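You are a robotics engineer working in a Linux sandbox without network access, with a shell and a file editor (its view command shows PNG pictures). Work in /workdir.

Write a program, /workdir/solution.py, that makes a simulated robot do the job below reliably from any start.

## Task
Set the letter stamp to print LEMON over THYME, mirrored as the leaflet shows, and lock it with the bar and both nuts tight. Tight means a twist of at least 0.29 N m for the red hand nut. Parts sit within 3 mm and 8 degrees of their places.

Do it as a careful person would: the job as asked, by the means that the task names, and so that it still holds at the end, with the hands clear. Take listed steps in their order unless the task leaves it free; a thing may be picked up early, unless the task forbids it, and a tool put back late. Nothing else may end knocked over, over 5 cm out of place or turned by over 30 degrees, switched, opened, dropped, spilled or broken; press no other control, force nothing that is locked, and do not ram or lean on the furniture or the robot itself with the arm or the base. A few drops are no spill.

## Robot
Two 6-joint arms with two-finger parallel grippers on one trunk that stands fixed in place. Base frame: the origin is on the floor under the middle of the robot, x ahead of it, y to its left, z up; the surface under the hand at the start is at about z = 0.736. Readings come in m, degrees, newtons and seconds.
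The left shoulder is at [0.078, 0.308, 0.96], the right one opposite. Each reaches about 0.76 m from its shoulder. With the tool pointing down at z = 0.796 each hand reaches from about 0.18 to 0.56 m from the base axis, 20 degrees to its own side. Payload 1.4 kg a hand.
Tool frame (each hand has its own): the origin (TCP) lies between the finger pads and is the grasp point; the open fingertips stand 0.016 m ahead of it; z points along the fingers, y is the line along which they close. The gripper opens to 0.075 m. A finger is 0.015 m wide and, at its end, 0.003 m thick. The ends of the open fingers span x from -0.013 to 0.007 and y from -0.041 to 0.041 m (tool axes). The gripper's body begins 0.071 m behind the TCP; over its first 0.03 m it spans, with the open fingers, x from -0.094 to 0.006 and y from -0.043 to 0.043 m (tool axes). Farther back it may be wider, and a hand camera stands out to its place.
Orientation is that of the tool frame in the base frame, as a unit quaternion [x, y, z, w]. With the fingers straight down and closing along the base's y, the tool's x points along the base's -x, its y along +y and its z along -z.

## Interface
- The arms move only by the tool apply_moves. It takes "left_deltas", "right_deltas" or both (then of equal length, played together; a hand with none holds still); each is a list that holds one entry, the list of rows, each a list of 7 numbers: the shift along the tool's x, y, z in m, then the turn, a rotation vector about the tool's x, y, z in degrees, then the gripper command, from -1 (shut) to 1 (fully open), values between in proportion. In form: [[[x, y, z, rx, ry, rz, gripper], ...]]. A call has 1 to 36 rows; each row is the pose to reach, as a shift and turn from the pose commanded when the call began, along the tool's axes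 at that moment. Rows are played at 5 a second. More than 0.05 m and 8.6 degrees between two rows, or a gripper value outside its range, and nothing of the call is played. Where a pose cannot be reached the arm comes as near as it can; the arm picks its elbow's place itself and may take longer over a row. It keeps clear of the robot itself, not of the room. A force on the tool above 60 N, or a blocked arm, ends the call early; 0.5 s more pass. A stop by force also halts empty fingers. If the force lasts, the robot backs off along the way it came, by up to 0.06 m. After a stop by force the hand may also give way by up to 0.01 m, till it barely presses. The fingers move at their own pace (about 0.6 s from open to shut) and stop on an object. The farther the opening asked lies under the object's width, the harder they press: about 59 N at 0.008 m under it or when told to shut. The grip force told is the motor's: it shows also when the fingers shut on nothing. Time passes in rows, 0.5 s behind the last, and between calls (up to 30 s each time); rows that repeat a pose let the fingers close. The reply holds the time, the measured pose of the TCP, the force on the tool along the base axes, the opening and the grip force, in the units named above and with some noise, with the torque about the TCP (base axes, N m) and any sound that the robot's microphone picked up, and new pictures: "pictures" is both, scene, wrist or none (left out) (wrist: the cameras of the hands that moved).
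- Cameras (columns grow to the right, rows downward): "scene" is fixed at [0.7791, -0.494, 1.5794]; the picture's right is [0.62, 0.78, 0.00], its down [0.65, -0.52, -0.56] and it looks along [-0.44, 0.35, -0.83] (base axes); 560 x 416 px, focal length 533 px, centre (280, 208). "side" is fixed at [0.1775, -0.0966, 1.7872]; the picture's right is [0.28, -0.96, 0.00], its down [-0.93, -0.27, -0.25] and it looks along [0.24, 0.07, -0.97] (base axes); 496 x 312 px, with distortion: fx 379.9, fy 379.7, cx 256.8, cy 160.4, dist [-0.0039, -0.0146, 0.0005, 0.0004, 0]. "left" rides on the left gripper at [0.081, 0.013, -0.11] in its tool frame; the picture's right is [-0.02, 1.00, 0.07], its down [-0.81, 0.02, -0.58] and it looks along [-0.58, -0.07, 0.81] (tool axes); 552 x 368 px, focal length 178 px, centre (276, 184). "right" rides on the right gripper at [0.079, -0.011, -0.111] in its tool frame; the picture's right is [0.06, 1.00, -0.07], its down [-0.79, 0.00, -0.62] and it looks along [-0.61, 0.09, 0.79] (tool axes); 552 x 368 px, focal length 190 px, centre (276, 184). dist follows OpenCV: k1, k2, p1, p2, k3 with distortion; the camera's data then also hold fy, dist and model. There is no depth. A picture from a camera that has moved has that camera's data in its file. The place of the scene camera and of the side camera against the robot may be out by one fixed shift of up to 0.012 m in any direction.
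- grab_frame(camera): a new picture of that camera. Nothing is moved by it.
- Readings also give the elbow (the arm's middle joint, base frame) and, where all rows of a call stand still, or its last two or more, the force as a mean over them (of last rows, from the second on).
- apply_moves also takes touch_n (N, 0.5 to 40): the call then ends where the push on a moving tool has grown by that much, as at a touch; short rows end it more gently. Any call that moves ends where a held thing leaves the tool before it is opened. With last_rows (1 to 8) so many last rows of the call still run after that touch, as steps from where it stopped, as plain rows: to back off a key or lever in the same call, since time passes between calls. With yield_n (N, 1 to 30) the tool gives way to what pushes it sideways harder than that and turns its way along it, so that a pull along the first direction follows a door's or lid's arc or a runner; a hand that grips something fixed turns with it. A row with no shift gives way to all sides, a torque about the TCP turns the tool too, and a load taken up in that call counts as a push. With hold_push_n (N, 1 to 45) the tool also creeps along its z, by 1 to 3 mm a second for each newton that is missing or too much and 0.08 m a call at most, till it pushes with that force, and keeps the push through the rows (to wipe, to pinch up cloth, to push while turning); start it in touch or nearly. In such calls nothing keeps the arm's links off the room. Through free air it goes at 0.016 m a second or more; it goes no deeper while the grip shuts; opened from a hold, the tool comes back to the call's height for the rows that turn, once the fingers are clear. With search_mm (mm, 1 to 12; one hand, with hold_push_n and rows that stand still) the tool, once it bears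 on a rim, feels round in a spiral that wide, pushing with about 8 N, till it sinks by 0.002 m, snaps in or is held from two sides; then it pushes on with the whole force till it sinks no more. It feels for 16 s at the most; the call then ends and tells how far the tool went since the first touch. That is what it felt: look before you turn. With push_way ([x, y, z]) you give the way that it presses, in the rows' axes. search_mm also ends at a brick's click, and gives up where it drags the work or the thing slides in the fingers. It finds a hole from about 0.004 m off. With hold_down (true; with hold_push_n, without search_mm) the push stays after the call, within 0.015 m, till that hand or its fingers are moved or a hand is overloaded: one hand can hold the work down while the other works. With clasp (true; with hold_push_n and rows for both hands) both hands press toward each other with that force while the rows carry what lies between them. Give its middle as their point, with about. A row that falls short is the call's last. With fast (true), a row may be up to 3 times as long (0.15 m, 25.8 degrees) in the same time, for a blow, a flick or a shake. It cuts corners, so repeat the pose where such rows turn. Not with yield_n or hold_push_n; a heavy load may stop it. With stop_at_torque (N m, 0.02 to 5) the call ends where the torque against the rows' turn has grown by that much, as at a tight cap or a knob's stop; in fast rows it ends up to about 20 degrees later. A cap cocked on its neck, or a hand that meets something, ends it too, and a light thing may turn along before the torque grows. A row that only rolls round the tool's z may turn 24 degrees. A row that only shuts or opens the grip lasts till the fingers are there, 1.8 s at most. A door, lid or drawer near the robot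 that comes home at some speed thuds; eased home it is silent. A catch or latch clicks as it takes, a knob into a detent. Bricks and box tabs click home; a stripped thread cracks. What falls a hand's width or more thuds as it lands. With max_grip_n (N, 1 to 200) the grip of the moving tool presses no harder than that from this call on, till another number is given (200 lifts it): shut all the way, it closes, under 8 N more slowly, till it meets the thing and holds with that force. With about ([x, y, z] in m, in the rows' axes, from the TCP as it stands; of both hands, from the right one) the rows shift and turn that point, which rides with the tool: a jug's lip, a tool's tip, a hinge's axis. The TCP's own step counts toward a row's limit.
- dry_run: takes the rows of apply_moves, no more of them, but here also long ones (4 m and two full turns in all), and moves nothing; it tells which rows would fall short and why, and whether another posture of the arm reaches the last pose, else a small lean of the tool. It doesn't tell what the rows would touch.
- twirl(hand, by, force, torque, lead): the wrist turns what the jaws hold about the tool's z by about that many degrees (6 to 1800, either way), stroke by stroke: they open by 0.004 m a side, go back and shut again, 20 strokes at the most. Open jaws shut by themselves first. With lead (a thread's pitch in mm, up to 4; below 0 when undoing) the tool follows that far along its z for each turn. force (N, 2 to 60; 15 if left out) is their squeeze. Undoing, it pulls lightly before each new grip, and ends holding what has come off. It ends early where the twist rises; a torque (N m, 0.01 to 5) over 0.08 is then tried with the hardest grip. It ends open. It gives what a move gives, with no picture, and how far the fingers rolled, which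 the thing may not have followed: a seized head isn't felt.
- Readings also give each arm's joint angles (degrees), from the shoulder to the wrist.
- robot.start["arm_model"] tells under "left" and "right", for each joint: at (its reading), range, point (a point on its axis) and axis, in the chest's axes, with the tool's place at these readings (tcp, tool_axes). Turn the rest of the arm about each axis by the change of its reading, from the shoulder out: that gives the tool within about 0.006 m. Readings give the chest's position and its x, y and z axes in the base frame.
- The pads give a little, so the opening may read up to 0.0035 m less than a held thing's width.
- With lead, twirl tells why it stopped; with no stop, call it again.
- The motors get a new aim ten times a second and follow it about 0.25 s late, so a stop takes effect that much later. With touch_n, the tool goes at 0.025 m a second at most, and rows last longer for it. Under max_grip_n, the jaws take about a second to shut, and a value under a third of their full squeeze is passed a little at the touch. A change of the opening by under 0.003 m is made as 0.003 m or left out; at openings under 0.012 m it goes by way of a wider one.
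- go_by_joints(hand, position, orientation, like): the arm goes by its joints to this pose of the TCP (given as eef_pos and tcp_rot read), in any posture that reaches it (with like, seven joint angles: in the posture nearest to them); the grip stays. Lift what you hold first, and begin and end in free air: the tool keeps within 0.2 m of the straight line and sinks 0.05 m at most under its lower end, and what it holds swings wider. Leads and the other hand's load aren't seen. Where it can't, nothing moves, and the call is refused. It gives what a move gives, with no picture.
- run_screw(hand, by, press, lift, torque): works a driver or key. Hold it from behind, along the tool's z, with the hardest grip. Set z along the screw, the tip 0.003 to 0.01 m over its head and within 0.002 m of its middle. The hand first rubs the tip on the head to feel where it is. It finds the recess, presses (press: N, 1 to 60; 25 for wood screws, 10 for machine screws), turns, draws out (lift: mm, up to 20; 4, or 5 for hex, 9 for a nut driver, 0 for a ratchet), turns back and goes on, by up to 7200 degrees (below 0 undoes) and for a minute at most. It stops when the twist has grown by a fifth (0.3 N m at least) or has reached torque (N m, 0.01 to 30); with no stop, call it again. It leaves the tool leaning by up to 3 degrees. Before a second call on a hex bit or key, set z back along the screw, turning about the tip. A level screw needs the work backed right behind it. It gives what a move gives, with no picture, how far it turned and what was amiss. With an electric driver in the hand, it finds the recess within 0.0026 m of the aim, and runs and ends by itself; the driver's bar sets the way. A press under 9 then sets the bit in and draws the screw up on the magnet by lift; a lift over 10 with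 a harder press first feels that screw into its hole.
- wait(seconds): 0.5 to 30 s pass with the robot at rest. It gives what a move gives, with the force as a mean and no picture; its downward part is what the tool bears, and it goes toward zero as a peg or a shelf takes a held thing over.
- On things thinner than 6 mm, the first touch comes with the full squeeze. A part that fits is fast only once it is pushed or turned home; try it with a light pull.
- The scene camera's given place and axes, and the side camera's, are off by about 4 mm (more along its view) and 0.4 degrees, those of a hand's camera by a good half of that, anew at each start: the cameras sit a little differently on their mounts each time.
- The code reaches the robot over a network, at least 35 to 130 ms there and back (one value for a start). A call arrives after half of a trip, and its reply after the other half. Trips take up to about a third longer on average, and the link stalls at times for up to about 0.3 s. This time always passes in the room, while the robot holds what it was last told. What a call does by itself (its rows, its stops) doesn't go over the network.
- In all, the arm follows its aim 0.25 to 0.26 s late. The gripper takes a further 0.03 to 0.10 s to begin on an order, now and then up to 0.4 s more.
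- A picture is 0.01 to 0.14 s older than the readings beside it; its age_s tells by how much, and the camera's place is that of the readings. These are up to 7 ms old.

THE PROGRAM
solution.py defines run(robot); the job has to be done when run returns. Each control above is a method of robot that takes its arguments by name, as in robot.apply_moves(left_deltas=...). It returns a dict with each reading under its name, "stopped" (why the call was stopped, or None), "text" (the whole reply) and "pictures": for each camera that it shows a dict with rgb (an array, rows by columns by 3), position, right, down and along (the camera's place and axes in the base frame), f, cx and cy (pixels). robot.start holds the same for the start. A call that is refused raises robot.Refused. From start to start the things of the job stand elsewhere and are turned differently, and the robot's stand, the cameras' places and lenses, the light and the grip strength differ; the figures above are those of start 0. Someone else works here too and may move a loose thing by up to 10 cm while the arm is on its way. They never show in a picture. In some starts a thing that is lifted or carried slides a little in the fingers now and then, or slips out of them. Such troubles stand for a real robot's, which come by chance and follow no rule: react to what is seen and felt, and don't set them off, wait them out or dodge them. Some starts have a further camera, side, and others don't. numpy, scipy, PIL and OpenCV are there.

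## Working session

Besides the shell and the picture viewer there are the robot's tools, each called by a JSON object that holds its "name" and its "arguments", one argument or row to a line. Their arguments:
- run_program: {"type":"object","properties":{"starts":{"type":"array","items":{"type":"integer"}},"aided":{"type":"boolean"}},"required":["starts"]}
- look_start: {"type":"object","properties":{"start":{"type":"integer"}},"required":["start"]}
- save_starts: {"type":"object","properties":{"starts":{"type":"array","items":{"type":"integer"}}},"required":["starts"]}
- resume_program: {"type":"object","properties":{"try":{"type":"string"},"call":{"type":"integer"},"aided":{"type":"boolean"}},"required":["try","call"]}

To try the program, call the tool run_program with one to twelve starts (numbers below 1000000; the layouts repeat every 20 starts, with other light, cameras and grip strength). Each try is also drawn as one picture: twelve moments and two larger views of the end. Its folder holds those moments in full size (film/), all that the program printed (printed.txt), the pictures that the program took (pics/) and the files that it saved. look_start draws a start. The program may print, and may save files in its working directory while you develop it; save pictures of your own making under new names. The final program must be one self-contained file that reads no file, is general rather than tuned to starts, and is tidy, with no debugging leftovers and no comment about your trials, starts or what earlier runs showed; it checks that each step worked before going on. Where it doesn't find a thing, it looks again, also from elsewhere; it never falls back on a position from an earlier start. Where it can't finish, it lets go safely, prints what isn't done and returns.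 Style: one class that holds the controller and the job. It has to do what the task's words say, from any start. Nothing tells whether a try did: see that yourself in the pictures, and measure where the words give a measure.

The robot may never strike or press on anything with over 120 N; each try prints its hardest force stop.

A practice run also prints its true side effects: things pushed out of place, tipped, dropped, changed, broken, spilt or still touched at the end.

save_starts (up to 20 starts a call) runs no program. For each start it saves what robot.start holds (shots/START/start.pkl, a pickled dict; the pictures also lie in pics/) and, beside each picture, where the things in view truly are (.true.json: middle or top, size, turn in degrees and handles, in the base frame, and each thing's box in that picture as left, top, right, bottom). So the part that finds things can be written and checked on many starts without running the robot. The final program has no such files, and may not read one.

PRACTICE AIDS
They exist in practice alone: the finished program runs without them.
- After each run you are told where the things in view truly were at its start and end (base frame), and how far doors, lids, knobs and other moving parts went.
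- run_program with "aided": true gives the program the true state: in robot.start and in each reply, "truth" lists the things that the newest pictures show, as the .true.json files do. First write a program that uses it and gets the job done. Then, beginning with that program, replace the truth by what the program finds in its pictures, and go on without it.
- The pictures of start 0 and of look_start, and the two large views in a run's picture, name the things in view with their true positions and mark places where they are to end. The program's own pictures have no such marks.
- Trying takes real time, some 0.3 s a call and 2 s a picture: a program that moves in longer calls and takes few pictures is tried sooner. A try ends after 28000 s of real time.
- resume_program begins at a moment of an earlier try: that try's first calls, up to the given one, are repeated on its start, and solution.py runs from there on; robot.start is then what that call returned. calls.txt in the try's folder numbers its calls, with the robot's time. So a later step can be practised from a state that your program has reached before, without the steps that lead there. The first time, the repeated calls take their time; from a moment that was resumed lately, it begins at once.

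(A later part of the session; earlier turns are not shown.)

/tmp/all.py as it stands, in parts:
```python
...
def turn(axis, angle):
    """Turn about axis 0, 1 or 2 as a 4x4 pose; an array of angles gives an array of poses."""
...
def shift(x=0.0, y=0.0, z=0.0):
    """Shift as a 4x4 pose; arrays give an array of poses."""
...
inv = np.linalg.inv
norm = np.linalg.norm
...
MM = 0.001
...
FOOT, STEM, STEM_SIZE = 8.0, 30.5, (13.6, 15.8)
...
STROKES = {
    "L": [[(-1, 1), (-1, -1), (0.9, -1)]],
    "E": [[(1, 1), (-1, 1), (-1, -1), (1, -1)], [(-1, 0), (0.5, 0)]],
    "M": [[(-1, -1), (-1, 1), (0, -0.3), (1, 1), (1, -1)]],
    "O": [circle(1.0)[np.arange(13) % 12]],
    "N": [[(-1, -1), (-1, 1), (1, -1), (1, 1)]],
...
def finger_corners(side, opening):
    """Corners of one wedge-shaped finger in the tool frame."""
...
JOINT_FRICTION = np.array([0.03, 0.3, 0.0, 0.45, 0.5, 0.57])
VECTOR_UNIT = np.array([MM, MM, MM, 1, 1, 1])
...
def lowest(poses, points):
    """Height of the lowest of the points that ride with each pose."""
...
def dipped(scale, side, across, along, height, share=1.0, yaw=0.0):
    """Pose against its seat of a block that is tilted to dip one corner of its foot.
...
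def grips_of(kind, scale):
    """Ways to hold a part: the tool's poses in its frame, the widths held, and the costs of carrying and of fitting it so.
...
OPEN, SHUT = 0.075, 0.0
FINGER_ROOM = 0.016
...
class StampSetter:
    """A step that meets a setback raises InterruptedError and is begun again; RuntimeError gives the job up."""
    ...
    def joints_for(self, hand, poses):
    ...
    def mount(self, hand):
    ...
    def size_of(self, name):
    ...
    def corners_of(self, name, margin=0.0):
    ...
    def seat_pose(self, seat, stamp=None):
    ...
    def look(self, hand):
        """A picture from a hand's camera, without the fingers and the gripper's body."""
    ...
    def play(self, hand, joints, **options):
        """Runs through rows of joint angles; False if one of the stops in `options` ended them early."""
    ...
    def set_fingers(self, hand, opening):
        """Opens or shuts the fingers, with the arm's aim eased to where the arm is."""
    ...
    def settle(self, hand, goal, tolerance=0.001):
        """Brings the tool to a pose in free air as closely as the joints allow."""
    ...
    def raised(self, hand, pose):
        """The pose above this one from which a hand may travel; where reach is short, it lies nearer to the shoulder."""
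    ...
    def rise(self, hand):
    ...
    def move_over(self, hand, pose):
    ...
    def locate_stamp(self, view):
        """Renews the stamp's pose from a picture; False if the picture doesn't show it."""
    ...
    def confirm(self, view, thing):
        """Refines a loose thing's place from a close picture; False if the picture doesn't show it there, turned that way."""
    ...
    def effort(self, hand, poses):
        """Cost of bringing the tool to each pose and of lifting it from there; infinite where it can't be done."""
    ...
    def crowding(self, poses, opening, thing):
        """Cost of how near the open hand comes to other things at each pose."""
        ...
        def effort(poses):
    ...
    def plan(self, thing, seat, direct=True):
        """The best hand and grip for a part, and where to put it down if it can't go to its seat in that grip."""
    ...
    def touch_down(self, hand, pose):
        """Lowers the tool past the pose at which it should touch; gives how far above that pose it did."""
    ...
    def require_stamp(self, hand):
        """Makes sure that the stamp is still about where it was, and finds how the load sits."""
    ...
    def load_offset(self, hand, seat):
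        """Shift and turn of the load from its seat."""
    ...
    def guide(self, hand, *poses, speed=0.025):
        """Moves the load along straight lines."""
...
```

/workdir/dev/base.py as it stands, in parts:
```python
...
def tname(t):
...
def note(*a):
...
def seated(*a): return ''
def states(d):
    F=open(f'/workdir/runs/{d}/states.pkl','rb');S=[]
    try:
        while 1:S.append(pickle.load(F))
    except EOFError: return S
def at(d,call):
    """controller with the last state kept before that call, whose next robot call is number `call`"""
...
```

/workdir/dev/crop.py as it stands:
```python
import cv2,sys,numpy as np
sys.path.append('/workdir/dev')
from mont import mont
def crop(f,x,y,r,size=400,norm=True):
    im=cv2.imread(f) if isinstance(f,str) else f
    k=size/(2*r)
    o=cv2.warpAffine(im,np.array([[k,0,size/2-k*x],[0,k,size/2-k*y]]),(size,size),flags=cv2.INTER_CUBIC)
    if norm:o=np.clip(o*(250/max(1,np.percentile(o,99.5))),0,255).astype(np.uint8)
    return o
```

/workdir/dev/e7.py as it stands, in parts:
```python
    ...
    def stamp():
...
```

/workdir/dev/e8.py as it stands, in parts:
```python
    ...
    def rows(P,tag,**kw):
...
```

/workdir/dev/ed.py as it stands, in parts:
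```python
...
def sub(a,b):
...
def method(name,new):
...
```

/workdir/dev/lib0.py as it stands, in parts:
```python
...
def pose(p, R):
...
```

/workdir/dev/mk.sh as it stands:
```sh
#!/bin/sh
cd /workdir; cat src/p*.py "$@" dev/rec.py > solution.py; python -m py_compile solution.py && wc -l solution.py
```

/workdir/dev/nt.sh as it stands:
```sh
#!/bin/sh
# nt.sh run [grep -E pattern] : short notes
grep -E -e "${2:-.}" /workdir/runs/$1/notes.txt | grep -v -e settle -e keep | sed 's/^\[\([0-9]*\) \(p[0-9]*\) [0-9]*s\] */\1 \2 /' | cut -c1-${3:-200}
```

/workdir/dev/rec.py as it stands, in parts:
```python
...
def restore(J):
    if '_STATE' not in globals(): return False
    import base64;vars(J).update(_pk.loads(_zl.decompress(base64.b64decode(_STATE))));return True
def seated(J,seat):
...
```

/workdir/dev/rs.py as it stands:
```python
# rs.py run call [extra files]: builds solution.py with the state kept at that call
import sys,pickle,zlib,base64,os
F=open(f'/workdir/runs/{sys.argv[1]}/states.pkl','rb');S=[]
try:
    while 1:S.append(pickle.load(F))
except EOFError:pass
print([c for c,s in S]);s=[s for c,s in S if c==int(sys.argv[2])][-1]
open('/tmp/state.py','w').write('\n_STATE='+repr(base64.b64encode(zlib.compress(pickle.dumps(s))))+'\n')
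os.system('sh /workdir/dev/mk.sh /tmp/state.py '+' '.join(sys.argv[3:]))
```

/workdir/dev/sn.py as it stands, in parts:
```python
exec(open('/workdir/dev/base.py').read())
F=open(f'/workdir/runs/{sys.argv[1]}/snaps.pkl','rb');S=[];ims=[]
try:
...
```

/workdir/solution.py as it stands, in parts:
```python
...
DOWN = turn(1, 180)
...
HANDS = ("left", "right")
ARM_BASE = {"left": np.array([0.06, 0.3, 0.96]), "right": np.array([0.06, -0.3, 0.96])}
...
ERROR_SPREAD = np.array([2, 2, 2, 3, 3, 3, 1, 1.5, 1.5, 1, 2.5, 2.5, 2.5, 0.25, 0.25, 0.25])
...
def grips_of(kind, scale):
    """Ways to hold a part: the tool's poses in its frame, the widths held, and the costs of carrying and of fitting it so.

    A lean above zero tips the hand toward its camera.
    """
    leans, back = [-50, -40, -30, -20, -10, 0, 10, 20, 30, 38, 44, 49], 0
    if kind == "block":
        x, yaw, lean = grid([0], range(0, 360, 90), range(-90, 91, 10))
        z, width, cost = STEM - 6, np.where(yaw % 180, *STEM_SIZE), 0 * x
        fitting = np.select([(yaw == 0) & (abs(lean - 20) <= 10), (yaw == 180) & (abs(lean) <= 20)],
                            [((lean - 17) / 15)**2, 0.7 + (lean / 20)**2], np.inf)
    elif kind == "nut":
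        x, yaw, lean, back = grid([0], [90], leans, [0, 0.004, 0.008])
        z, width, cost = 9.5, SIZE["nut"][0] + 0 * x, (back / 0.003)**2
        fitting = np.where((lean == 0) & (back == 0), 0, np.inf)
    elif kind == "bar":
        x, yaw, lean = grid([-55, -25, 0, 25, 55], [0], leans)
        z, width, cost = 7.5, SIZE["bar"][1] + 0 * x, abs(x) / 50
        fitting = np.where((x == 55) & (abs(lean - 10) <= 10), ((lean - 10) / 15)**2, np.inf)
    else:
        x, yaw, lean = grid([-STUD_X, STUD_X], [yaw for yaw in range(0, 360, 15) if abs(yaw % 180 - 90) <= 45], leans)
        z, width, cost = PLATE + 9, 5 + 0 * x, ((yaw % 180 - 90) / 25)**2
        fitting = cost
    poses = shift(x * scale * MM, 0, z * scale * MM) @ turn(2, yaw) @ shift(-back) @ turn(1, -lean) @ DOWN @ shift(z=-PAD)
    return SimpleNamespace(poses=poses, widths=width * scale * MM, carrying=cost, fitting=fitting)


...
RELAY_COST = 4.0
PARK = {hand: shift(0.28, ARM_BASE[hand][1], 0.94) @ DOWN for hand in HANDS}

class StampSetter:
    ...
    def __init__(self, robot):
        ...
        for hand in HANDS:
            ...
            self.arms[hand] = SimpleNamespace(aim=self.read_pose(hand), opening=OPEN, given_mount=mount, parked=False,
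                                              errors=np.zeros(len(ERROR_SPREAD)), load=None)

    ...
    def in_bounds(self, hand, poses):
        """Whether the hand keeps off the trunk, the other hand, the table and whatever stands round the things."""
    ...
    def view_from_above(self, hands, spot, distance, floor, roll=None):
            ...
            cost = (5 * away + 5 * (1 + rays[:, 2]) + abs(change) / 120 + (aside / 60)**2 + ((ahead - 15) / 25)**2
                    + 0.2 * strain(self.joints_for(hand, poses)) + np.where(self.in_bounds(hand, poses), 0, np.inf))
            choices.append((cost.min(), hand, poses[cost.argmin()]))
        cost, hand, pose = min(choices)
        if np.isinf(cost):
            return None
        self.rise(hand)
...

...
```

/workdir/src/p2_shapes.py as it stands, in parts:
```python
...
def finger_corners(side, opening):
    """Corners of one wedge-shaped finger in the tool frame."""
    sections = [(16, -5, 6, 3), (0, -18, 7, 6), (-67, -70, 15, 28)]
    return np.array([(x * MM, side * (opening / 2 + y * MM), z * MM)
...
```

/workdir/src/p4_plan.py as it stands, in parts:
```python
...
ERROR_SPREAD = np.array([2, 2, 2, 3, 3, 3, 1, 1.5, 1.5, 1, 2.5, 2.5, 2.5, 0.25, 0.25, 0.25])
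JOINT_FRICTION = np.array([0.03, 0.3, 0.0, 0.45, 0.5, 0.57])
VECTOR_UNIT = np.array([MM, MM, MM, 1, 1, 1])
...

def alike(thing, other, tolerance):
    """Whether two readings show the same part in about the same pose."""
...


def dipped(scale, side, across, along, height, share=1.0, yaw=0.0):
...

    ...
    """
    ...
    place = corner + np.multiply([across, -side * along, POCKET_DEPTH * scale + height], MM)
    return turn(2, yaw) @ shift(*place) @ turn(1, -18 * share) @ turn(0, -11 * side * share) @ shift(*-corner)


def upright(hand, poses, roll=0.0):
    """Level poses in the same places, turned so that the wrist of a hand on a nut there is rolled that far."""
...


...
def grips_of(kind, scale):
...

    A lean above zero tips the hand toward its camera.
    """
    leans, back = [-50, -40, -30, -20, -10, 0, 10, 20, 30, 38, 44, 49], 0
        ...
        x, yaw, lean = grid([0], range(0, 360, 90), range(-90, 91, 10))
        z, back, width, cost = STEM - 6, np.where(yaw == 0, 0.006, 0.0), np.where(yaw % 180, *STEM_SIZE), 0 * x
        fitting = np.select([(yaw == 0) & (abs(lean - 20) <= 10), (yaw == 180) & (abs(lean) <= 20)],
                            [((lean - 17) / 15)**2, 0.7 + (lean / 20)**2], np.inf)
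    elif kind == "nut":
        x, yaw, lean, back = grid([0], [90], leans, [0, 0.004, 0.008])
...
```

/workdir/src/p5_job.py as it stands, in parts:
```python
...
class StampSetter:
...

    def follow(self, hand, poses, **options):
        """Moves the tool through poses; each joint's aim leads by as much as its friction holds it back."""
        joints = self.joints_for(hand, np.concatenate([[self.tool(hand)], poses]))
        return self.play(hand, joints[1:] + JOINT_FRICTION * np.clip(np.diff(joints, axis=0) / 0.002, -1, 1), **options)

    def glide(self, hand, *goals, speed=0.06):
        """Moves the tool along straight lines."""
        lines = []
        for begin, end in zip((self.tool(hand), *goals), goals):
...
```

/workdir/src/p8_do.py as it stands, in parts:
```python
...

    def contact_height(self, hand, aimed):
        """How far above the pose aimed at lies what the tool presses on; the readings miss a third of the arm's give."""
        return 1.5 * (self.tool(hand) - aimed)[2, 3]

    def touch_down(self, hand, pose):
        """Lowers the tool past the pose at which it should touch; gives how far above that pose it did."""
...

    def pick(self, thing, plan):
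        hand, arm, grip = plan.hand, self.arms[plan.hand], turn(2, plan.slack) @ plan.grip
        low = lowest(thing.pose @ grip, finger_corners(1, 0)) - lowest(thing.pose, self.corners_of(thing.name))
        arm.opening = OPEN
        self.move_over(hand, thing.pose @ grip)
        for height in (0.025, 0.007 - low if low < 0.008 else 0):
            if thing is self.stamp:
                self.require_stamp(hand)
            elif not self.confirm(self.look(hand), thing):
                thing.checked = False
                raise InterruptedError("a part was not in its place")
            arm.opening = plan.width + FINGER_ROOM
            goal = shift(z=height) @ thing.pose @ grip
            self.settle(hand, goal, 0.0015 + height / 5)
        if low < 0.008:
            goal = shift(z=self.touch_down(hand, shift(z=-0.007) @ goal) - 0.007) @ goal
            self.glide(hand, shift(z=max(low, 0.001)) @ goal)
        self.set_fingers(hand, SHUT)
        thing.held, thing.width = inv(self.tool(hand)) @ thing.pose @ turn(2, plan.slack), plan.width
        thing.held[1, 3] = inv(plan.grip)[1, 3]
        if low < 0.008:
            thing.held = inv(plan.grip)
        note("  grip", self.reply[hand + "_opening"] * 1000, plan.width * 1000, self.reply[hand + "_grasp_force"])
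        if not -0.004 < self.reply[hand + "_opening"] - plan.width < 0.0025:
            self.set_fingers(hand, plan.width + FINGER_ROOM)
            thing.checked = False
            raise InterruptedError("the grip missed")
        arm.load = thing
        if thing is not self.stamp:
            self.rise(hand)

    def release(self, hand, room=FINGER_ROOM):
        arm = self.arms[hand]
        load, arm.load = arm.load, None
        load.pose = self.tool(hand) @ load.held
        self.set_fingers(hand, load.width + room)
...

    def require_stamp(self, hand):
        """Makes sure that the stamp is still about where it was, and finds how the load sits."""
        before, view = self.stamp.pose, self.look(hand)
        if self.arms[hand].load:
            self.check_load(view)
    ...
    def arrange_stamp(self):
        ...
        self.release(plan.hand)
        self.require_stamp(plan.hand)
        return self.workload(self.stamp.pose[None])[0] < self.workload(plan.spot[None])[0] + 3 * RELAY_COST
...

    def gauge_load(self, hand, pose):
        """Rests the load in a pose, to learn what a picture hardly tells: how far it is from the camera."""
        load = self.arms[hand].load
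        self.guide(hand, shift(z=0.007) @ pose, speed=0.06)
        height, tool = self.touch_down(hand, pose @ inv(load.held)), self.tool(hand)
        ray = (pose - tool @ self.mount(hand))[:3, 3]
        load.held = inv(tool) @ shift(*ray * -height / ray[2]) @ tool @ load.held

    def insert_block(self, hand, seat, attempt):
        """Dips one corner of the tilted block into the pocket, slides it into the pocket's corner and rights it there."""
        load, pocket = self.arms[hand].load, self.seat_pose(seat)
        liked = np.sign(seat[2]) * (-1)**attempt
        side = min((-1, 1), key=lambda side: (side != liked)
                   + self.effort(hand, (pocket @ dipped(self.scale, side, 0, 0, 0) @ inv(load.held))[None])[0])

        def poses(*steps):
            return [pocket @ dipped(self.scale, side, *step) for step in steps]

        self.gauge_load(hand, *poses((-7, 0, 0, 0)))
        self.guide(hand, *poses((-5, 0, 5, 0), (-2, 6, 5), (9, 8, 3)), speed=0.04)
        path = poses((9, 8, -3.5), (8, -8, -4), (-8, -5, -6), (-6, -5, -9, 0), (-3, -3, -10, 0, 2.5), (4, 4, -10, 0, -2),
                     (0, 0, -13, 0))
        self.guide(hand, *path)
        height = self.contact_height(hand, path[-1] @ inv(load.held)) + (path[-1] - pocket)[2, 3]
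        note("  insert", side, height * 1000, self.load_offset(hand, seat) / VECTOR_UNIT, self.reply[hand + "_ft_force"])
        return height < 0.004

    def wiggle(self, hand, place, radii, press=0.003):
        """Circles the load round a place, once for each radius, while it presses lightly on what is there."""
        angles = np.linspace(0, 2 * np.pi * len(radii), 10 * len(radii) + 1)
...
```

```bash
cd /workdir && python - <<'E'
exec(open('dev/ed.py').read())
sub("(0, -18, 7, 6)","(0, -19, 7, 6)")
sub("JOINT_FRICTION = np.array([0.03, 0.3, 0.0, 0.45, 0.5, 0.57])","JOINT_FRICTION = np.array([0.03, 0.25, 0.0, 0.5, 0.5, 0.55])\nJOINT_DELAY = np.array([0, 0, 0, 0.45, 0.45, 0.45])")
method('follow','''
    def follow(self, hand, poses, **options):
        """Moves the tool through poses; each joint's aim leads by what its friction and its delay (in rows) hold it back."""
        joints = self.joints_for(hand, np.concatenate([[self.tool(hand)], poses, poses[-1:]]))
        steps = np.diff(joints, axis=0)
        lead = JOINT_FRICTION * np.clip(steps[:-1] / 0.002, -1, 1) + JOINT_DELAY * steps[1:]
        return self.play(hand, joints[1:-1] + lead, **options)
''')
method('contact_height','''
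    def contact_height(self, hand, aimed):
        """How far above the pose aimed at lies what the tool presses on; the readings miss a fifth of the arm's give."""
        return 1.25 * (self.tool(hand) - aimed)[2, 3]
''')
sub("turn(1, -18 * share) @ turn(0, -11 * side * share)","turn(1, -15 * share) @ turn(0, -9.5 * side * share)")
sub('''        z, back, width, cost = STEM - 6, np.where(yaw == 0, 0.006, 0.0), np.where(yaw % 180, *STEM_SIZE), 0 * x
        fitting = np.select([(yaw == 0) & (abs(lean - 20) <= 10), (yaw == 180) & (abs(lean) <= 20)],
                            [((lean - 17) / 15)**2, 0.7 + (lean / 20)**2], np.inf)
''','''        z, width, cost = STEM - 6, np.where(yaw % 180, *STEM_SIZE), 0 * x
        usable = [(yaw == 0) & (abs(lean - 20) <= 10), (yaw == 180) & (abs(lean) <= 20)]
        fitting = np.select(usable, [((lean - 15) / 15)**2, (lean / 20)**2], np.inf)
        back = np.select(usable, [10 - 0.18 * lean, -3.5 - 0.1 * lean]) * MM
''')
sub('''    A lean above zero tips the hand toward its camera.
''','''    A lean above zero tips the hand toward its camera. A block is held off-centre, so that the fingers miss its neighbour.
''')
sub('''def alike(thing''','''def along_ray(pose, eye, rise):
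    """A pose that is slid along its line of sight until it has risen by that much."""
    ray = (pose - eye)[:3, 3]
    return shift(*ray * rise / min(ray[2], -0.5 * norm(ray))) @ pose


def alike(thing''')
method('pick','''
    def pick(self, thing, plan):
        """Closes in on a thing by sight, feels for the surface under it if there is room, and lifts it."""
        hand, arm, grip = plan.hand, self.arms[plan.hand], turn(2, plan.slack) @ plan.grip
        opening = max(plan.width, self.size_of("block")[1] * (thing.name in STROKES)) + FINGER_ROOM
        low = lowest(thing.pose @ grip, finger_corners(1, 0)) - lowest(thing.pose, self.corners_of(thing.name))
        deep = shift(z=[-low - 0.005]) @ thing.pose @ grip
        feel = low < 0.008 or plan.spot is None and self.effort(hand, deep) + self.crowding(deep, opening, thing) < 12
        arm.opening = OPEN
        self.move_over(hand, thing.pose @ grip)
        for height in (0.025, 0.007 - low if feel else 0):
            view = self.look(hand)
            if thing is self.stamp:
                self.require_stamp(view)
            elif not self.confirm(view, thing):
                thing.checked = False
                raise InterruptedError("a part was not in its place")
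            arm.opening = opening if feel else plan.width + FINGER_ROOM
            self.settle(hand, shift(z=height) @ thing.pose @ grip, 0.002 + abs(height) / 5)
        if feel:
            thing.pose = along_ray(thing.pose, view.pose, self.touch_down(hand, shift(z=-low) @ thing.pose @ grip))
            self.settle(hand, shift(z=max(0.001 - low, 0)) @ thing.pose @ grip, 0.0015)
        tool = self.tool(hand)
        self.set_fingers(hand, SHUT)
        thing.held, thing.width = inv(tool) @ thing.pose @ turn(2, plan.slack), plan.width
        thing.held[1, 3] = inv(plan.grip)[1, 3]
        note("  grip", self.reply[hand + "_opening"] * 1000, plan.width * 1000, self.reply[hand + "_grasp_force"], (thing.held - inv(plan.grip))[:3, 3] * 1000)
        if not -0.004 < self.reply[hand + "_opening"] - plan.width < 0.0025:
            self.set_fingers(hand, plan.width + FINGER_ROOM)
            thing.checked = False
            raise InterruptedError("the grip missed")
        arm.load = thing
        if thing is not self.stamp:
            self.rise(hand)
''')
sub('''    def require_stamp(self, hand):''','''    def require_stamp(self, view):''')
sub('''        before, view = self.stamp.pose, self.look(hand)
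''','''        before, hand = self.stamp.pose, view.hand
''')
import glob
for f in glob.glob('src/p8*'):
    s=open(f).read().replace('self.require_stamp(hand)','self.require_stamp(self.look(hand))').replace('self.require_stamp(plan.hand)','self.require_stamp(self.look(plan.hand))');open(f,'w').write(s)
method('gauge_load','''
    def gauge_load(self, hand, pose):
        """Rests the load in a pose, to learn what a picture hardly tells: how far it is from the camera."""
        load = self.arms[hand].load
        self.guide(hand, shift(z=0.007) @ pose, speed=0.06)
        height, tool = self.touch_down(hand, pose @ inv(load.held)), self.tool(hand)
        load.held = inv(tool) @ along_ray(tool @ load.held, tool @ self.mount(hand), -height)
''')
sub('''def upright(hand''','''# A block's way into its pocket: the row at which each step is reached, and the arguments of dipped.
INSERTION = np.array([(0, 4, 4.5, 3, 1, 0), (4, 4, 4.5, -4.5, 1, 0), (12, 1, -8, -4.5, 1, 0), (20, -7, -6, -5.5, 1, 0),
                      (36, -5, -6, -8, 0, 0), (40, -3, -3, -10, 0, 2), (44, 3, 2, -10, 0, -2), (48, 0, 0, -13, 0, 0)])


def upright(hand''')
method('insert_block','''
    def insert_block(self, hand, seat, attempt):
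        """Dips one corner of the tilted block into the pocket, slides it into the pocket's corner and rights it there."""
        def poses(side, *steps):
            return self.seat_pose(seat) @ [dipped(self.scale, side, *step) for step in steps]

        load, liked = self.arms[hand].load, np.sign(seat[2]) * (-1)**attempt
        side = min((-1, 1), key=lambda side: (side != liked) + self.effort(hand, poses(side, (0, 0, 0)) @ inv(load.held))[0])
        self.gauge_load(hand, *poses(side, (-7, 0, 0, 0)))
        felt = self.seat_pose(seat)[2, 3]
        self.guide(hand, *poses(side, (-5, 0, 5, 0), (0, 4, 5)), speed=0.04)
        self.locate_stamp(self.look(hand))
        self.stamp.pose = shift(z=felt - self.seat_pose(seat)[2, 3]) @ self.stamp.pose
        rows, *columns = INSERTION.T
        path = poses(side, *zip(*(np.interp(np.arange(rows[-1] + 1), rows, column) for column in columns))) @ inv(load.held)
        self.settle(hand, path[0], 0.0015)
        self.follow(hand, path[1:])
        depth = -self.contact_height(hand, path[-1]) - INSERTION[-1, 3] * MM
        note("  insert", side, depth * 1000, self.load_offset(hand, seat) / VECTOR_UNIT, self.reply[hand + "_ft_force"])
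        return depth > 0.004
''')
E
cat > dev/x_ins.py <<'E'


_orig=StampSetter.insert_block
def _ins(self, hand, seat, attempt):
    for a in (3,2,1,attempt) if not attempt else (attempt,):
        c=[t for t in _R.log[-1][2]['truth'] if tname(t)=='stamp'][0]['centre']
        ok=_orig(self,hand,seat,a);self.robot.grab_frame(camera=hand);T=_R.log[-1][2]['truth'];s=[t for t in T if tname(t)=='stamp'][0]
        note('   SPY',seat[0],a,ok,seated(self,seat),'drift',(self.stamp.pose[:3,:3].T@np.subtract(s['centre'],c))[:2]*1000,[(tname(t),t['tilt']) for t in T if t['tilt']>1])
        if a!=attempt:
            self.move_over(hand,self.seat_pose(seat)@inv(self.arms[hand].load.held));self.require_stamp(self.look(hand))
    return ok
StampSetter.insert_block=_ins
E
python dev/rs.py 020_start0 42 dev/x_ins.py
```

```text
1677 solution.py
[2, 2, 23, 42, 89, 125, 144, 177, 198, 219, 242, 247, 255, 279, 298, 349, 375, 398, 427, 457, 510]
```

{"name": "resume_program", "arguments": {
  "try": "020_start0",
  "call": 129,
  "aided": true
}}

```text
start 0: the program ran to its end; ended at 628 s after 234 calls; force stops 0; side effects: none; picture: runs/024_start0/film.png
truly, at the start (base frame, m): letter stamp block middle [0.448, -0.168, 0.759], turned 13.0 degrees; letter l block middle [0.328, -0.05, 0.752], turned 63.0 degrees; letter e block middle [0.446, 0.005, 0.752], turned -38.0 degrees; letter m block middle [0.471, -0.073, 0.752], turned 161.0 degrees; letter o block middle [0.52, -0.031, 0.752], turned 110.0 degrees; letter n block middle [0.423, 0.264, 0.756], turned 131.0 degrees; letter t block middle [0.41, -0.036, 0.752], turned -160.0 degrees; letter h block middle [0.328, 0.016, 0.752], turned -36.0 degrees; letter y block middle [0.556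, 0.106, 0.752], turned -44.0 degrees; letter m block middle [0.509, -0.432, 0.752], turned -114.0 degrees; letter e block middle [0.339, -0.328, 0.752], turned 88.0 degrees; brass lock bar middle [0.266, -0.101, 0.74], turned -86.0 degrees; red hand nut middle [0.418, 0.339, 0.742], turned 141.0 degrees; red hand nut middle [0.277, -0.267, 0.742], turned 25.0 degrees; short type mat middle [0.446, -0.315, 0.738], turned -90.0 degrees; letter r block middle [0.48, 0.185, 0.756], turned -88.0 degrees
truly, at the end (base frame, m): letter stamp block middle [0.374, -0.137, 0.759], turned -27.0 degrees; letter l block middle [0.409, -0.137, 0.774], turned -27.0 degrees; letter e block middle [0.395, -0.13, 0.774], turned -27.0 degrees; letter m block middle [0.382, -0.123, 0.774], turned -27.0 degrees; letter o block middle [0.368, -0.116, 0.774], turned 155.0 degrees; letter n block middle [0.293, 0.128, 0.752], turned -105.0 degrees; letter t block middle [0.41, -0.036, 0.752], turned -160.0 degrees; letter h block middle [0.328, 0.016, 0.752], turned -36.0 degrees; letter y block middle [0.556, 0.106, 0.752], turned -44.0 degrees; letter m block middle [0.509, -0.432, 0.752], turned -114.0 degrees; letter e block middle [0.339, -0.328, 0.752], turned 88.0 degrees; brass lock bar middle [0.259, -0.102, 0.74], turned -92.0 degrees; red hand nut middle [0.418, 0.339, 0.742], turned 141.0 degrees; red hand nut middle [0.277, -0.267, 0.742], turned 25.0 degrees; letter a block middle [0.41, 0.135, 0.756], turned -95.0 degrees; long type mat middle [0.445, 0.16, 0.738], turned -90.0 degrees
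  File "solution.py", line 1589, in persist
    raise RuntimeError("too many setbacks")
RuntimeError: too many setbacks
```

```bash
cd /workdir && sh dev/nt.sh 024_start0 "SPY|FITTED|SETBACK|plan|Error" 150
```

```text
4 p3 plan E right cost 0.38 take 0.03 grip 10 slack 0 tilt 9.81 direct
24 p8 SPY E 3 True true [-0.5, 1.0, 0.5] yaw 1 tilt 0 drift [-2.5 -2] []
35 p11 SPY E 2 True true [0.2, -0.9, 0.5] yaw 0 tilt 0 drift [-1.1 2.8] []
46 p14 SPY E 1 True true [0.8, 0.4, 0.5] yaw 0 tilt 0 drift [-3.4 -2.4] []
58 p17 SPY E 0 True true [-0.0, -0.6, 0.5] yaw 1 tilt 0 drift [0.21 2.2] []
64 p18 FITTED [E 16.5 17 24] true [-0.0, -0.6, 0.5] yaw 1 tilt 0
66 p19 plan M right cost 4.38 take 0 grip 66 slack 0 tilt 0.58 [0.5 -0.18]
84 p23 plan M right cost 0.38 take 0.03 grip 10 slack 0 tilt 9.8 direct
103 p28 SPY M 3 True true [-0.1, 0.4, 0.5] yaw 0 tilt 1 drift [-2.4 -2] []
114 p31 SPY M 2 True true [-0.2, -0.5, 0.5] yaw 2 tilt 1 drift [-0.73 1.9] []
125 p34 SPY M 1 True true [-0.1, 0.4, 0.5] yaw 0 tilt 0 drift [-2.4 -2] []
136 p37 SPY M 0 True true [1.0, -0.2, 0.5] yaw 1 tilt 1 drift [-2 2.4] []
142 p38 FITTED [M 0 17 24] true [0.6, 0.8, 0.5] yaw 1 tilt 0
144 p39 plan O left cost 0.86 take 0.25 grip 11 slack 0 tilt 19.8 direct
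166 p44 SPY O 3 True true [-0.5, 0.2, 0.5] yaw -180 tilt 1 drift [2.4 -3.3] []
177 p47 SPY O 2 True true [0.5, -0.6, 0.5] yaw -180 tilt 0 drift [5 1] []
188 p50 SPY O 1 True true [0.1, 0.3, 0.5] yaw 179 tilt 1 drift [5.2 -4.2] []
199 p53 SPY O 0 True true [-0.5, -0.2, 0.5] yaw -178 tilt 1 drift [5.9 1.6] []
205 p54 FITTED [O -16.5 17 24] true [0.4, 0.2, 0.5] yaw -178 tilt 0
207 p55 plan N left cost 4.92 take 0.27 grip 6 slack 0 tilt 30.3 [0.28 0.13]
226 p59 plan N right cost 0.38 take 0.02 grip 10 slack 0 tilt 9 direct
228 p59 SETBACK out of reach
228 p59 plan N right cost 0.38 take 0.02 grip 10 slack 0 tilt 9 direct
229 p59 SETBACK out of reach
229 p59 plan N right cost 0.38 take 0.02 grip 10 slack 0 tilt 9 direct
230 p59 SETBACK out of reach
230 p59 plan N right cost 0.38 take 0.02 grip 10 slack 0 tilt 9 direct
231 p59 SETBACK out of reach
231 p59 plan N right cost 0.38 take 0.02 grip 10 slack 0 tilt 9 direct
232 p59 SETBACK out of reach
232 p59 plan N right cost 0.38 take 0.02 grip 10 slack 0 tilt 9 direct
233 p59 SETBACK out of reach
233 p59 plan N right cost 0.38 take 0.02 grip 10 slack 0 tilt 9 direct
234 p59 SETBACK out of reach
    raise RuntimeError("too many setbacks")
RuntimeError: too many setbacks
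```

```bash
cd /workdir && sh dev/nt.sh 024_start0 "touch|grip|insert|load" 130 | head -24;  python - <<'E'
exec(open('/workdir/dev/base.py').read())
L=pickle.load(open('runs/024_start0/log.pkl','rb'))
for k in (227,228,229): print(k,[(a,len(b[0]) if 'del' in a else b) for a,b in L[k][1].items()],[l for l in L[k][2]['text'].split('\n') if 'joint angles' in l or 'eef' in l or ':' not in l or 'reach' in l])
print(np.array(L[229][1]['right_deltas'][0]))
J=at('024_start0',229);N=[t for t in J.things if t.name=='N'][0];G=N.pose@grips_of('block',J.scale).poses[10];print(J.joints_for('right',G),J.joints_for('right',J.raised('right',G)),J.arms['right'].errors)
E
```

```text
4 p3 plan E right cost 0.38 take 0.03 grip 10 slack 0 tilt 9.81 direct
10 p5 touch 4.24 pressed 9.24 [-6.7 -5.8 13.6]
12 p5 grip 13.6 14.59 59.2 [0.37 0 0.03]
15 p6 load 0.88 [0.54 0.18 0.19 0 -0.02 0]
17 p6 touch -1.12 pressed 3.88 [-5.8 -1.8 7.1]
23 p7 insert -1 6.8 [-1.8 -0.47 -0.74 0.1 0.56 -0.08] [3.3 1.4 7.9]
27 p9 load 0.83 [0.32 0.05 -0.02 -0 0 0]
29 p9 touch -0.18 pressed 4.82 [3.8 0.6 11.9]
34 p10 insert 1 7.26 [-2.5 1.8 -1.1 0.47 1 -0.04] [-2.3 -1.4 10.9]
38 p12 load 0.8 [-0.39 0.27 0.15 0 -0.02 0]
40 p12 touch -0.44 pressed 4.56 [-3.2 -1.6 11.5]
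45 p13 insert -1 6.59 [-2.4 -0.14 -0.58 0.12 0.7 0.01] [2.2 1.6 9.2]
49 p15 load 0.82 [0.02 0.02 0.19 0 -0.02 -0]
51 p15 touch -0.07 pressed 4.93 [2.5 -0.3 14.9]
57 p16 insert 1 7.15 [-2.1 2 -1 0.45 0.71 0.34] [-1.8 -0.8 11.6]
66 p19 plan M right cost 4.38 take 0 grip 66 slack 0 tilt 0.58 [0.5 -0.18]
72 p21 grip 11.6 12.56 58.9 [0.52 0 1.1]
75 p22 load 0.63 [0.7 -0.35 0.21 -0 -0.04 -0]
77 p22 touch 2.68 pressed 7.68 [-7.4 -3.1 11]
84 p23 plan M right cost 0.38 take 0.03 grip 10 slack 0 tilt 9.8 direct
90 p25 touch 3.33 pressed 8.33 [-4.3 -1.2 14.5]
92 p25 grip 13.6 14.59 58.8 [1.1 0 -0.13]
95 p26 load 0.92 [-1.1 0.22 0.17 0 -0.03 0]
97 p26 touch -0.12 pressed 4.88 [1.7 0.7 11.9]
227 [('left_deltas', 8), ('fast', True)] ['left_eef_pos: [0.2952, 0.2917, 0.9368]', 'left_joint angles: [1.0, 0.2, 0.0, 113.9, 63.4, 89.0, 1.8]', 'right_eef_pos: [0.2882, -0.3014, 0.9361]', 'right_joint angles: [-0.5, -0.3, 0.0, 114.7, 64.2, 90.1, 1.0]']
228 [('right_deltas', 17), ('fast', True)] ['left_eef_pos: [0.2953, 0.2923, 0.9366]', 'left_joint angles: [1.0, 0.2, 0.0, 113.9, 63.5, 89.1, 1.6]', 'right_eef_pos: [0.2904, 0.1193, 0.8298]', 'right_joint angles: [61.6, 52.9, 0.0, 61.1, 55.9, 88.3, -11.1]', 'right hand out of reach, approached as far as the arm can: row 16 (row 16: the arm would meet the other arm; short by 0.008 m and 1.0 degrees)']
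229 [('right_deltas', 4), ('fast', True)] ['left_eef_pos: [0.2953, 0.2922, 0.9366]', 'left_joint angles: [1.0, 0.2, 0.0, 113.9, 63.5, 89.1, 1.6]', 'right_eef_pos: [0.2906, 0.1202, 0.8305]', 'right_joint angles: [61.7, 52.9, 0.0, 60.9, 55.9, 88.3, -11.1]', 'right hand out of reach, approached as far as the arm can: row 2 (row 2: the arm would meet the other arm; short by 0.007 m and 1.0 degrees)']
[[-0.    0.    0.   -0.06 -0.13 -0.35  1.  ]
 [-0.    0.01  0.   -0.17 -0.4  -1.04  1.  ]
 [-0.    0.01  0.01 -0.23 -0.54 -1.38  1.  ]
 [-0.    0.01  0.01 -0.23 -0.54 -1.38  1.  ]]
[ 62.56  57.85  66.17  45.35  88.11 -11.61] [ 62.56  53.64  60.8   54.97  88.11 -11.61] [ 0.64 -0.14 -0.43  2.13 -0.4  -0.3   0.54 -0.82 -1.1  -0.01 -2.29  0.98 -0.98 -0.16 -0.01  0.04]
```

```bash
cd /workdir && python - <<'E'
exec(open('dev/ed.py').read())
sub("PARK = {hand: shift(0.28, ARM_BASE[hand][1], 0.94) @ DOWN for hand in HANDS}","PARK = {hand: shift(0.28, 1.15 * ARM_BASE[hand][1], 0.95) @ DOWN for hand in HANDS}")
sub("errors=np.zeros(len(ERROR_SPREAD)), load=None)","errors=np.zeros(len(ERROR_SPREAD)), load=None, failed_grasps=[])")
sub('''np.where(self.in_bounds(hand, poses), 0, np.inf))
        return cost
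''','''np.where(self.in_bounds(hand, poses), 0, np.inf))
        for failed in self.arms[hand].failed_grasps:
            cost[steep] += 2 * np.exp(-(((poses - failed) / [0.7, 0.7, 0.7, 0.03])**2).sum((1, 2)))
        return cost
''')
sub('''        arm.opening = OPEN
        self.move_over(hand, thing.pose @ grip)
''','''        arm.opening = OPEN
        arm.failed_grasps.append(thing.pose @ grip)
        self.move_over(hand, thing.pose @ grip)
''')
sub('''        arm.load = thing
''','''        arm.load = thing
        arm.failed_grasps.pop()
''')
E
sed -i 's/_STATE))));return True/_STATE))));[vars(a).setdefault("failed_grasps",[]) for a in J.arms.values()];return True/' dev/rec.py
cat > dev/rs.py <<'E'
# rs.py run call [extra files]: builds solution.py with the state kept at that call
import sys,pickle,zlib,base64,os
d=f'/workdir/runs/{sys.argv[1]}';F=open(d+'/states.pkl','rb');S=[]
try:
    while 1:S.append(pickle.load(F))
except EOFError:pass
off=int(open(d+'/calls.txt').read().strip().split('\n')[-1].split()[0])-len(pickle.load(open(d+'/log.pkl','rb')))+1
c,s=[(c,s) for c,s in S if c<=int(sys.argv[2])][-1];print([c for c,s in S],'state',c,'RESUME CALL',c+off)
open('/tmp/state.py','w').write('\n_STATE='+repr(base64.b64encode(zlib.compress(pickle.dumps(s))))+'\n')
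os.system('sh /workdir/dev/mk.sh /tmp/state.py '+' '.join(sys.argv[3:]))
E
python dev/rs.py 024_start0 226
```

```text
1669 solution.py
[2, 64, 84, 142, 205, 226, 228, 229, 230, 231, 232, 233] state 226 RESUME CALL 355
```

{"name": "resume_program", "arguments": {
  "try": "024_start0",
  "call": 355,
  "aided": true
}}

```text
start 0: the program ran to its end; ended at 1216 s after 316 calls; force stops 0; side effects: ls nut1 is still touched; picture: runs/025_start0/film.png
truly, at the start (base frame, m): letter stamp block middle [0.448, -0.168, 0.759], turned 13.0 degrees; letter l block middle [0.328, -0.05, 0.752], turned 63.0 degrees; letter e block middle [0.446, 0.005, 0.752], turned -38.0 degrees; letter m block middle [0.471, -0.073, 0.752], turned 161.0 degrees; letter o block middle [0.52, -0.031, 0.752], turned 110.0 degrees; letter n block middle [0.423, 0.264, 0.756], turned 131.0 degrees; letter t block middle [0.41, -0.036, 0.752], turned -160.0 degrees; letter h block middle [0.328, 0.016, 0.752], turned -36.0 degrees; letter y block middle [0.556, 0.106, 0.752], turned -44.0 degrees; letter m block middle [0.509, -0.432, 0.752], turned -114.0 degrees; letter e block middle [0.339, -0.328, 0.752], turned 88.0 degrees; brass lock bar middle [0.266, -0.101, 0.74], turned -86.0 degrees; red hand nut middle [0.418, 0.339, 0.742], turned 141.0 degrees; red hand nut middle [0.277, -0.267, 0.742], turned 25.0 degrees; short type mat middle [0.446, -0.315, 0.738], turned -90.0 degrees; letter r block middle [0.48, 0.185, 0.756], turned -88.0 degrees
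truly, at the end (base frame, m): letter stamp block middle [0.374, -0.142, 0.759], turned -24.0 degrees; letter l block middle [0.408, -0.14, 0.774], turned -24.0 degrees; letter e block middle [0.394, -0.133, 0.774], turned -25.0 degrees; letter m block middle [0.38, -0.127, 0.774], turned -24.0 degrees; letter o block middle [0.366, -0.121, 0.774], turned 156.0 degrees; letter n block middle [0.352, -0.115, 0.774], turned 155.0 degrees; letter t block middle [0.396, -0.169, 0.774], turned -24.0 degrees; letter h block middle [0.381, -0.163, 0.774], turned 156.0 degrees; letter y block middle [0.367, -0.156, 0.774], turned -24.0 degrees; letter m block middle [0.353, -0.15, 0.774], turned -24.0 degrees; letter e block middle [0.339, -0.144, 0.774], turned -24.0 degrees; brass lock bar middle [0.359, -0.135, 0.779], turned 156.0 degrees; red hand nut middle [0.418, 0.339, 0.742], turned 141.0 degrees; red hand nut middle [0.434, -0.169, 0.784], turned -38.0 degrees; short type mat middle [0.446, -0.315, 0.738], turned -90.0 degrees; letter stamp leaflet middle [0.723, -0.104, 0.877], turned -85.0 degrees
k.py", line 54, in _answer
Refused: row 1 steps farther than a row can; nothing moved
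```

```bash
cd /workdir && sh dev/nt.sh 025_start0 "insert|FITTED|SETBACK|plan|Error|wiggle|stroke|pull" 170
```

```text
2 p2 plan N right cost 0.38 take 0.02 grip 10 slack 0 tilt 9 direct
21 p6 insert 1 7.32 [-1.9 2.3 -1.2 0.5 0.58 0.22] [1.9 1.4 14.2]
27 p7 FITTED [N -33 17 24] true [0.5, -0.8, 0.5] yaw -179 tilt 0
29 p8 plan T right cost 4.38 take 0 grip 66 slack 0 tilt 1.17 [0.4 -0.02]
46 p12 plan T right cost 0.38 take 0.03 grip 10 slack 0 tilt 9.87 direct
66 p16 insert -1 6.85 [-0.98 -0.07 -0.75 0.02 0.31 0.08] [3.6 3.2 7.5]
71 p17 FITTED [T 33 -17 24] true [0.8, 0.4, 0.5] yaw 1 tilt 0
74 p18 plan H right cost 0.38 take 0.03 grip 10 slack 0 tilt 9.78 direct
94 p22 insert -1 7.36 [-2.6 -1.6 -1.2 -0.63 0.78 0.13] [0.9 0.9 8.6]
99 p23 FITTED [H 16.5 -17 24] true [0.5, 0.2, 0.5] yaw -180 tilt 0
102 p24 plan Y left cost 4.2 take 2.31 grip 12 slack 10 tilt 30.03 direct
120 p28 insert -1 5.84 [5.8 -3.1 0.31 -0.53 -1.5 -0.09] [2.4 -4.8 8.1]
126 p29 FITTED [Y 0 -17 24] true [0.5, 0.5, 0.5] yaw 0 tilt 0
129 p30 plan M right cost 0.41 take 0.04 grip 10 slack 0 tilt 11.51 direct
149 p34 insert -1 6.13 [-0.99 0.22 -0.19 0.18 0.34 0.13] [1.4 1.9 9.7]
155 p35 FITTED [M -16.5 -17 24] true [0.8, -0.2, 0.5] yaw -1 tilt 0
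157 p36 plan E right cost 0.39 take 0.03 grip 10 slack 0 tilt 10.43 direct
175 p40 insert -1 7.16 [-3.3 -1.3 -0.99 -0.21 0.65 0.04] [2.4 1.8 11.5]
180 p41 FITTED [E -33 -17 24] true [-0.2, 1.4, 0.5] yaw -1 tilt 0
184 p43 plan bar right cost 1.19 take 1.13 grip 54 slack 0 tilt 10.12 direct
202 p47 wiggle 1 20.08 [-1.1 -1.1 19.9 -0.36 -0.01 0.04] [4.2 1.5 -2.6]
203 p47 wiggle 2 19.48 [-1.5 -1.1 19 -0.42 0.21 0.15] [-1.7 -0.2 2.7]
204 p47 wiggle 2 19.87 [-1.5 -1.2 19.1 -0.37 0.1 -0.07] [1.1 -0.3 2.4]
205 p47 wiggle 3 19.53 [-1.4 -1.1 18.9 -0.51 0.07 0.14] [0.4 -0.7 2.7]
206 p47 wiggle 3 19.72 [-1.1 -1.4 19 -0.27 0.13 0.05] [5.7 2.7 4.2]
207 p47 wiggle 4 19.77 [-1.2 -1.2 19 -0.15 0.04 0.17] [-4.3 -1.5 1.6]
208 p47 wiggle 4 16.59 [-0.73 -0.85 16.5 -0.12 0.06 -0.16] [5.6 2.2 -4.4]
209 p47 wiggle 5 14.22 [-0.26 -0 13.8 -0.22 -0.08 -0.06] [4.2 1 -1.7]
210 p47 wiggle 6 11.62 [0.06 -1 11.2 -0.08 -0.17 -0.18] [-2.3 -1.8 -2.6]
211 p47 wiggle 7 10.34 [-0.71 -0.69 10 -0.3 0.26 -0.07] [-5.6 -2.5 -1.3]
220 p49 wiggle 1 20.11 [-0.3 -1 19.9 -0.16 0.03 -0.11] [-0.5 -1.1 -2.7]
221 p49 wiggle 2 17.55 [-0.6 -0.33 17.1 -0.36 -0.25 -0.02] [-2.6 -1.7 -2.1]
222 p49 wiggle 2 14.32 [-1.6 -1.3 14.3 -0.34 0.13 0.12] [4.2 1.4 -2.4]
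223 p49 wiggle 3 13.47 [0.71 0.75 12.6 0.13 -0.35 -0.07] [2.6 1.3 0.1]
224 p49 wiggle 3 13.21 [0.97 0.86 12.3 -0 -0.27 -0.08] [0.4 0.8 3.2]
225 p49 wiggle 4 13.04 [2.9 1.8 11.7 0.1 -0.83 0.02] [-1.8 -1.4 1.4]
226 p49 wiggle 4 12.76 [3.2 1.4 11.3 0.4 -1 -0.19] [-3.2 -0.7 1.1]
227 p49 wiggle 5 13.25 [3.4 2.2 11.9 0.55 -0.61 -0.15] [-0.6 -0.8 1.1]
228 p49 wiggle 6 13.26 [1.7 2.7 12.1 0.61 -0.49 0.08] [4 1.7 2.9]
229 p49 wiggle 7 13.47 [3.3 3.6 12.1 0.68 -0.7 -0.13] [-2.9 -1 1.5]
234 p51 SETBACK the stamp was not in its place
245 p53 plan bar right cost 1.14 take 1.13 grip 54 slack 0 tilt 9.21 direct
264 p57 wiggle 1 21.32 [0.45 -0.67 20.9 -0.24 0.08 -0.29] [2.5 1.2 -2.3]
265 p57 wiggle 2 18.24 [-0.97 -0.31 18.2 -0.18 0.23 -0.14] [1.6 0.5 -4.5]
266 p57 wiggle 2 15.31 [-0.4 -1.3 15.1 -0.27 -0.02 -0.06] [2.6 0.4 -1.3]
267 p57 wiggle 3 12.88 [1.4 -0.81 12.6 -0.23 -0.01 -0.28] [-0.1 0.3 -2.2]
268 p57 wiggle 3 10.47 [-0.18 -0.78 10.1 -0.39 -0.04 -0.07] [-0.8 0 -2]
269 p57 wiggle 4 10.24 [0.56 -0.48 9.3 -0.09 -0.21 -0.25] [-5.2 -3.2 -0.4]
270 p57 wiggle 4 6.86 [-0.45 -0.4 6.8 -0.56 0.06 0.15] [2.2 -0.1 -3.9]
271 p57 wiggle 5 4.86 [0.46 -0.81 4.4 -0.23 -0.11 -0.27] [-3.2 -1.7 -2.3]
272 p57 wiggle 6 2.56 [0.55 -0.18 2.1 -0.22 -0.22 -0.27] [-3.2 -2.1 -2.4]
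276 p58 FITTED [bar 0 0 32] true [-17.1, -1.0, 9.6] yaw -180 tilt 7
278 p59 plan nut right cost 0 take 0 grip 15 slack 0 tilt 1.8 direct
297 p63 wiggle [2 3] 4.63 [1.4 1.1 12.3 -1.4 -0.74 43.3] [-0.1 -0.6 -0.7]
298 p63 wiggle [4 5] 2.78 [-0.44 0.05 10.9 -1.3 -0.07 43.3] [7.2 2.8 -3.5]
299 p63 wiggle [3] 2.63 [-0.53 -0.26 10.4 -1.4 -0 43.2] [4.5 2.7 0.1]
303 p64 pull [-1.6 0.77 7.2 -2 2.1 -135.8] [2.5 -0.2 -9.5] true [-1.4, 1.8, 13.9] yaw -14 tilt 3
308 p65 FITTED [nut 72 0 40] true [-0.6, -0.0, 4.9] yaw -14 tilt 0
    free = self.stroke(hand, place, 0.012, stop_at_torque=0.2)
  File "solution.py", line 1491, in stroke
```

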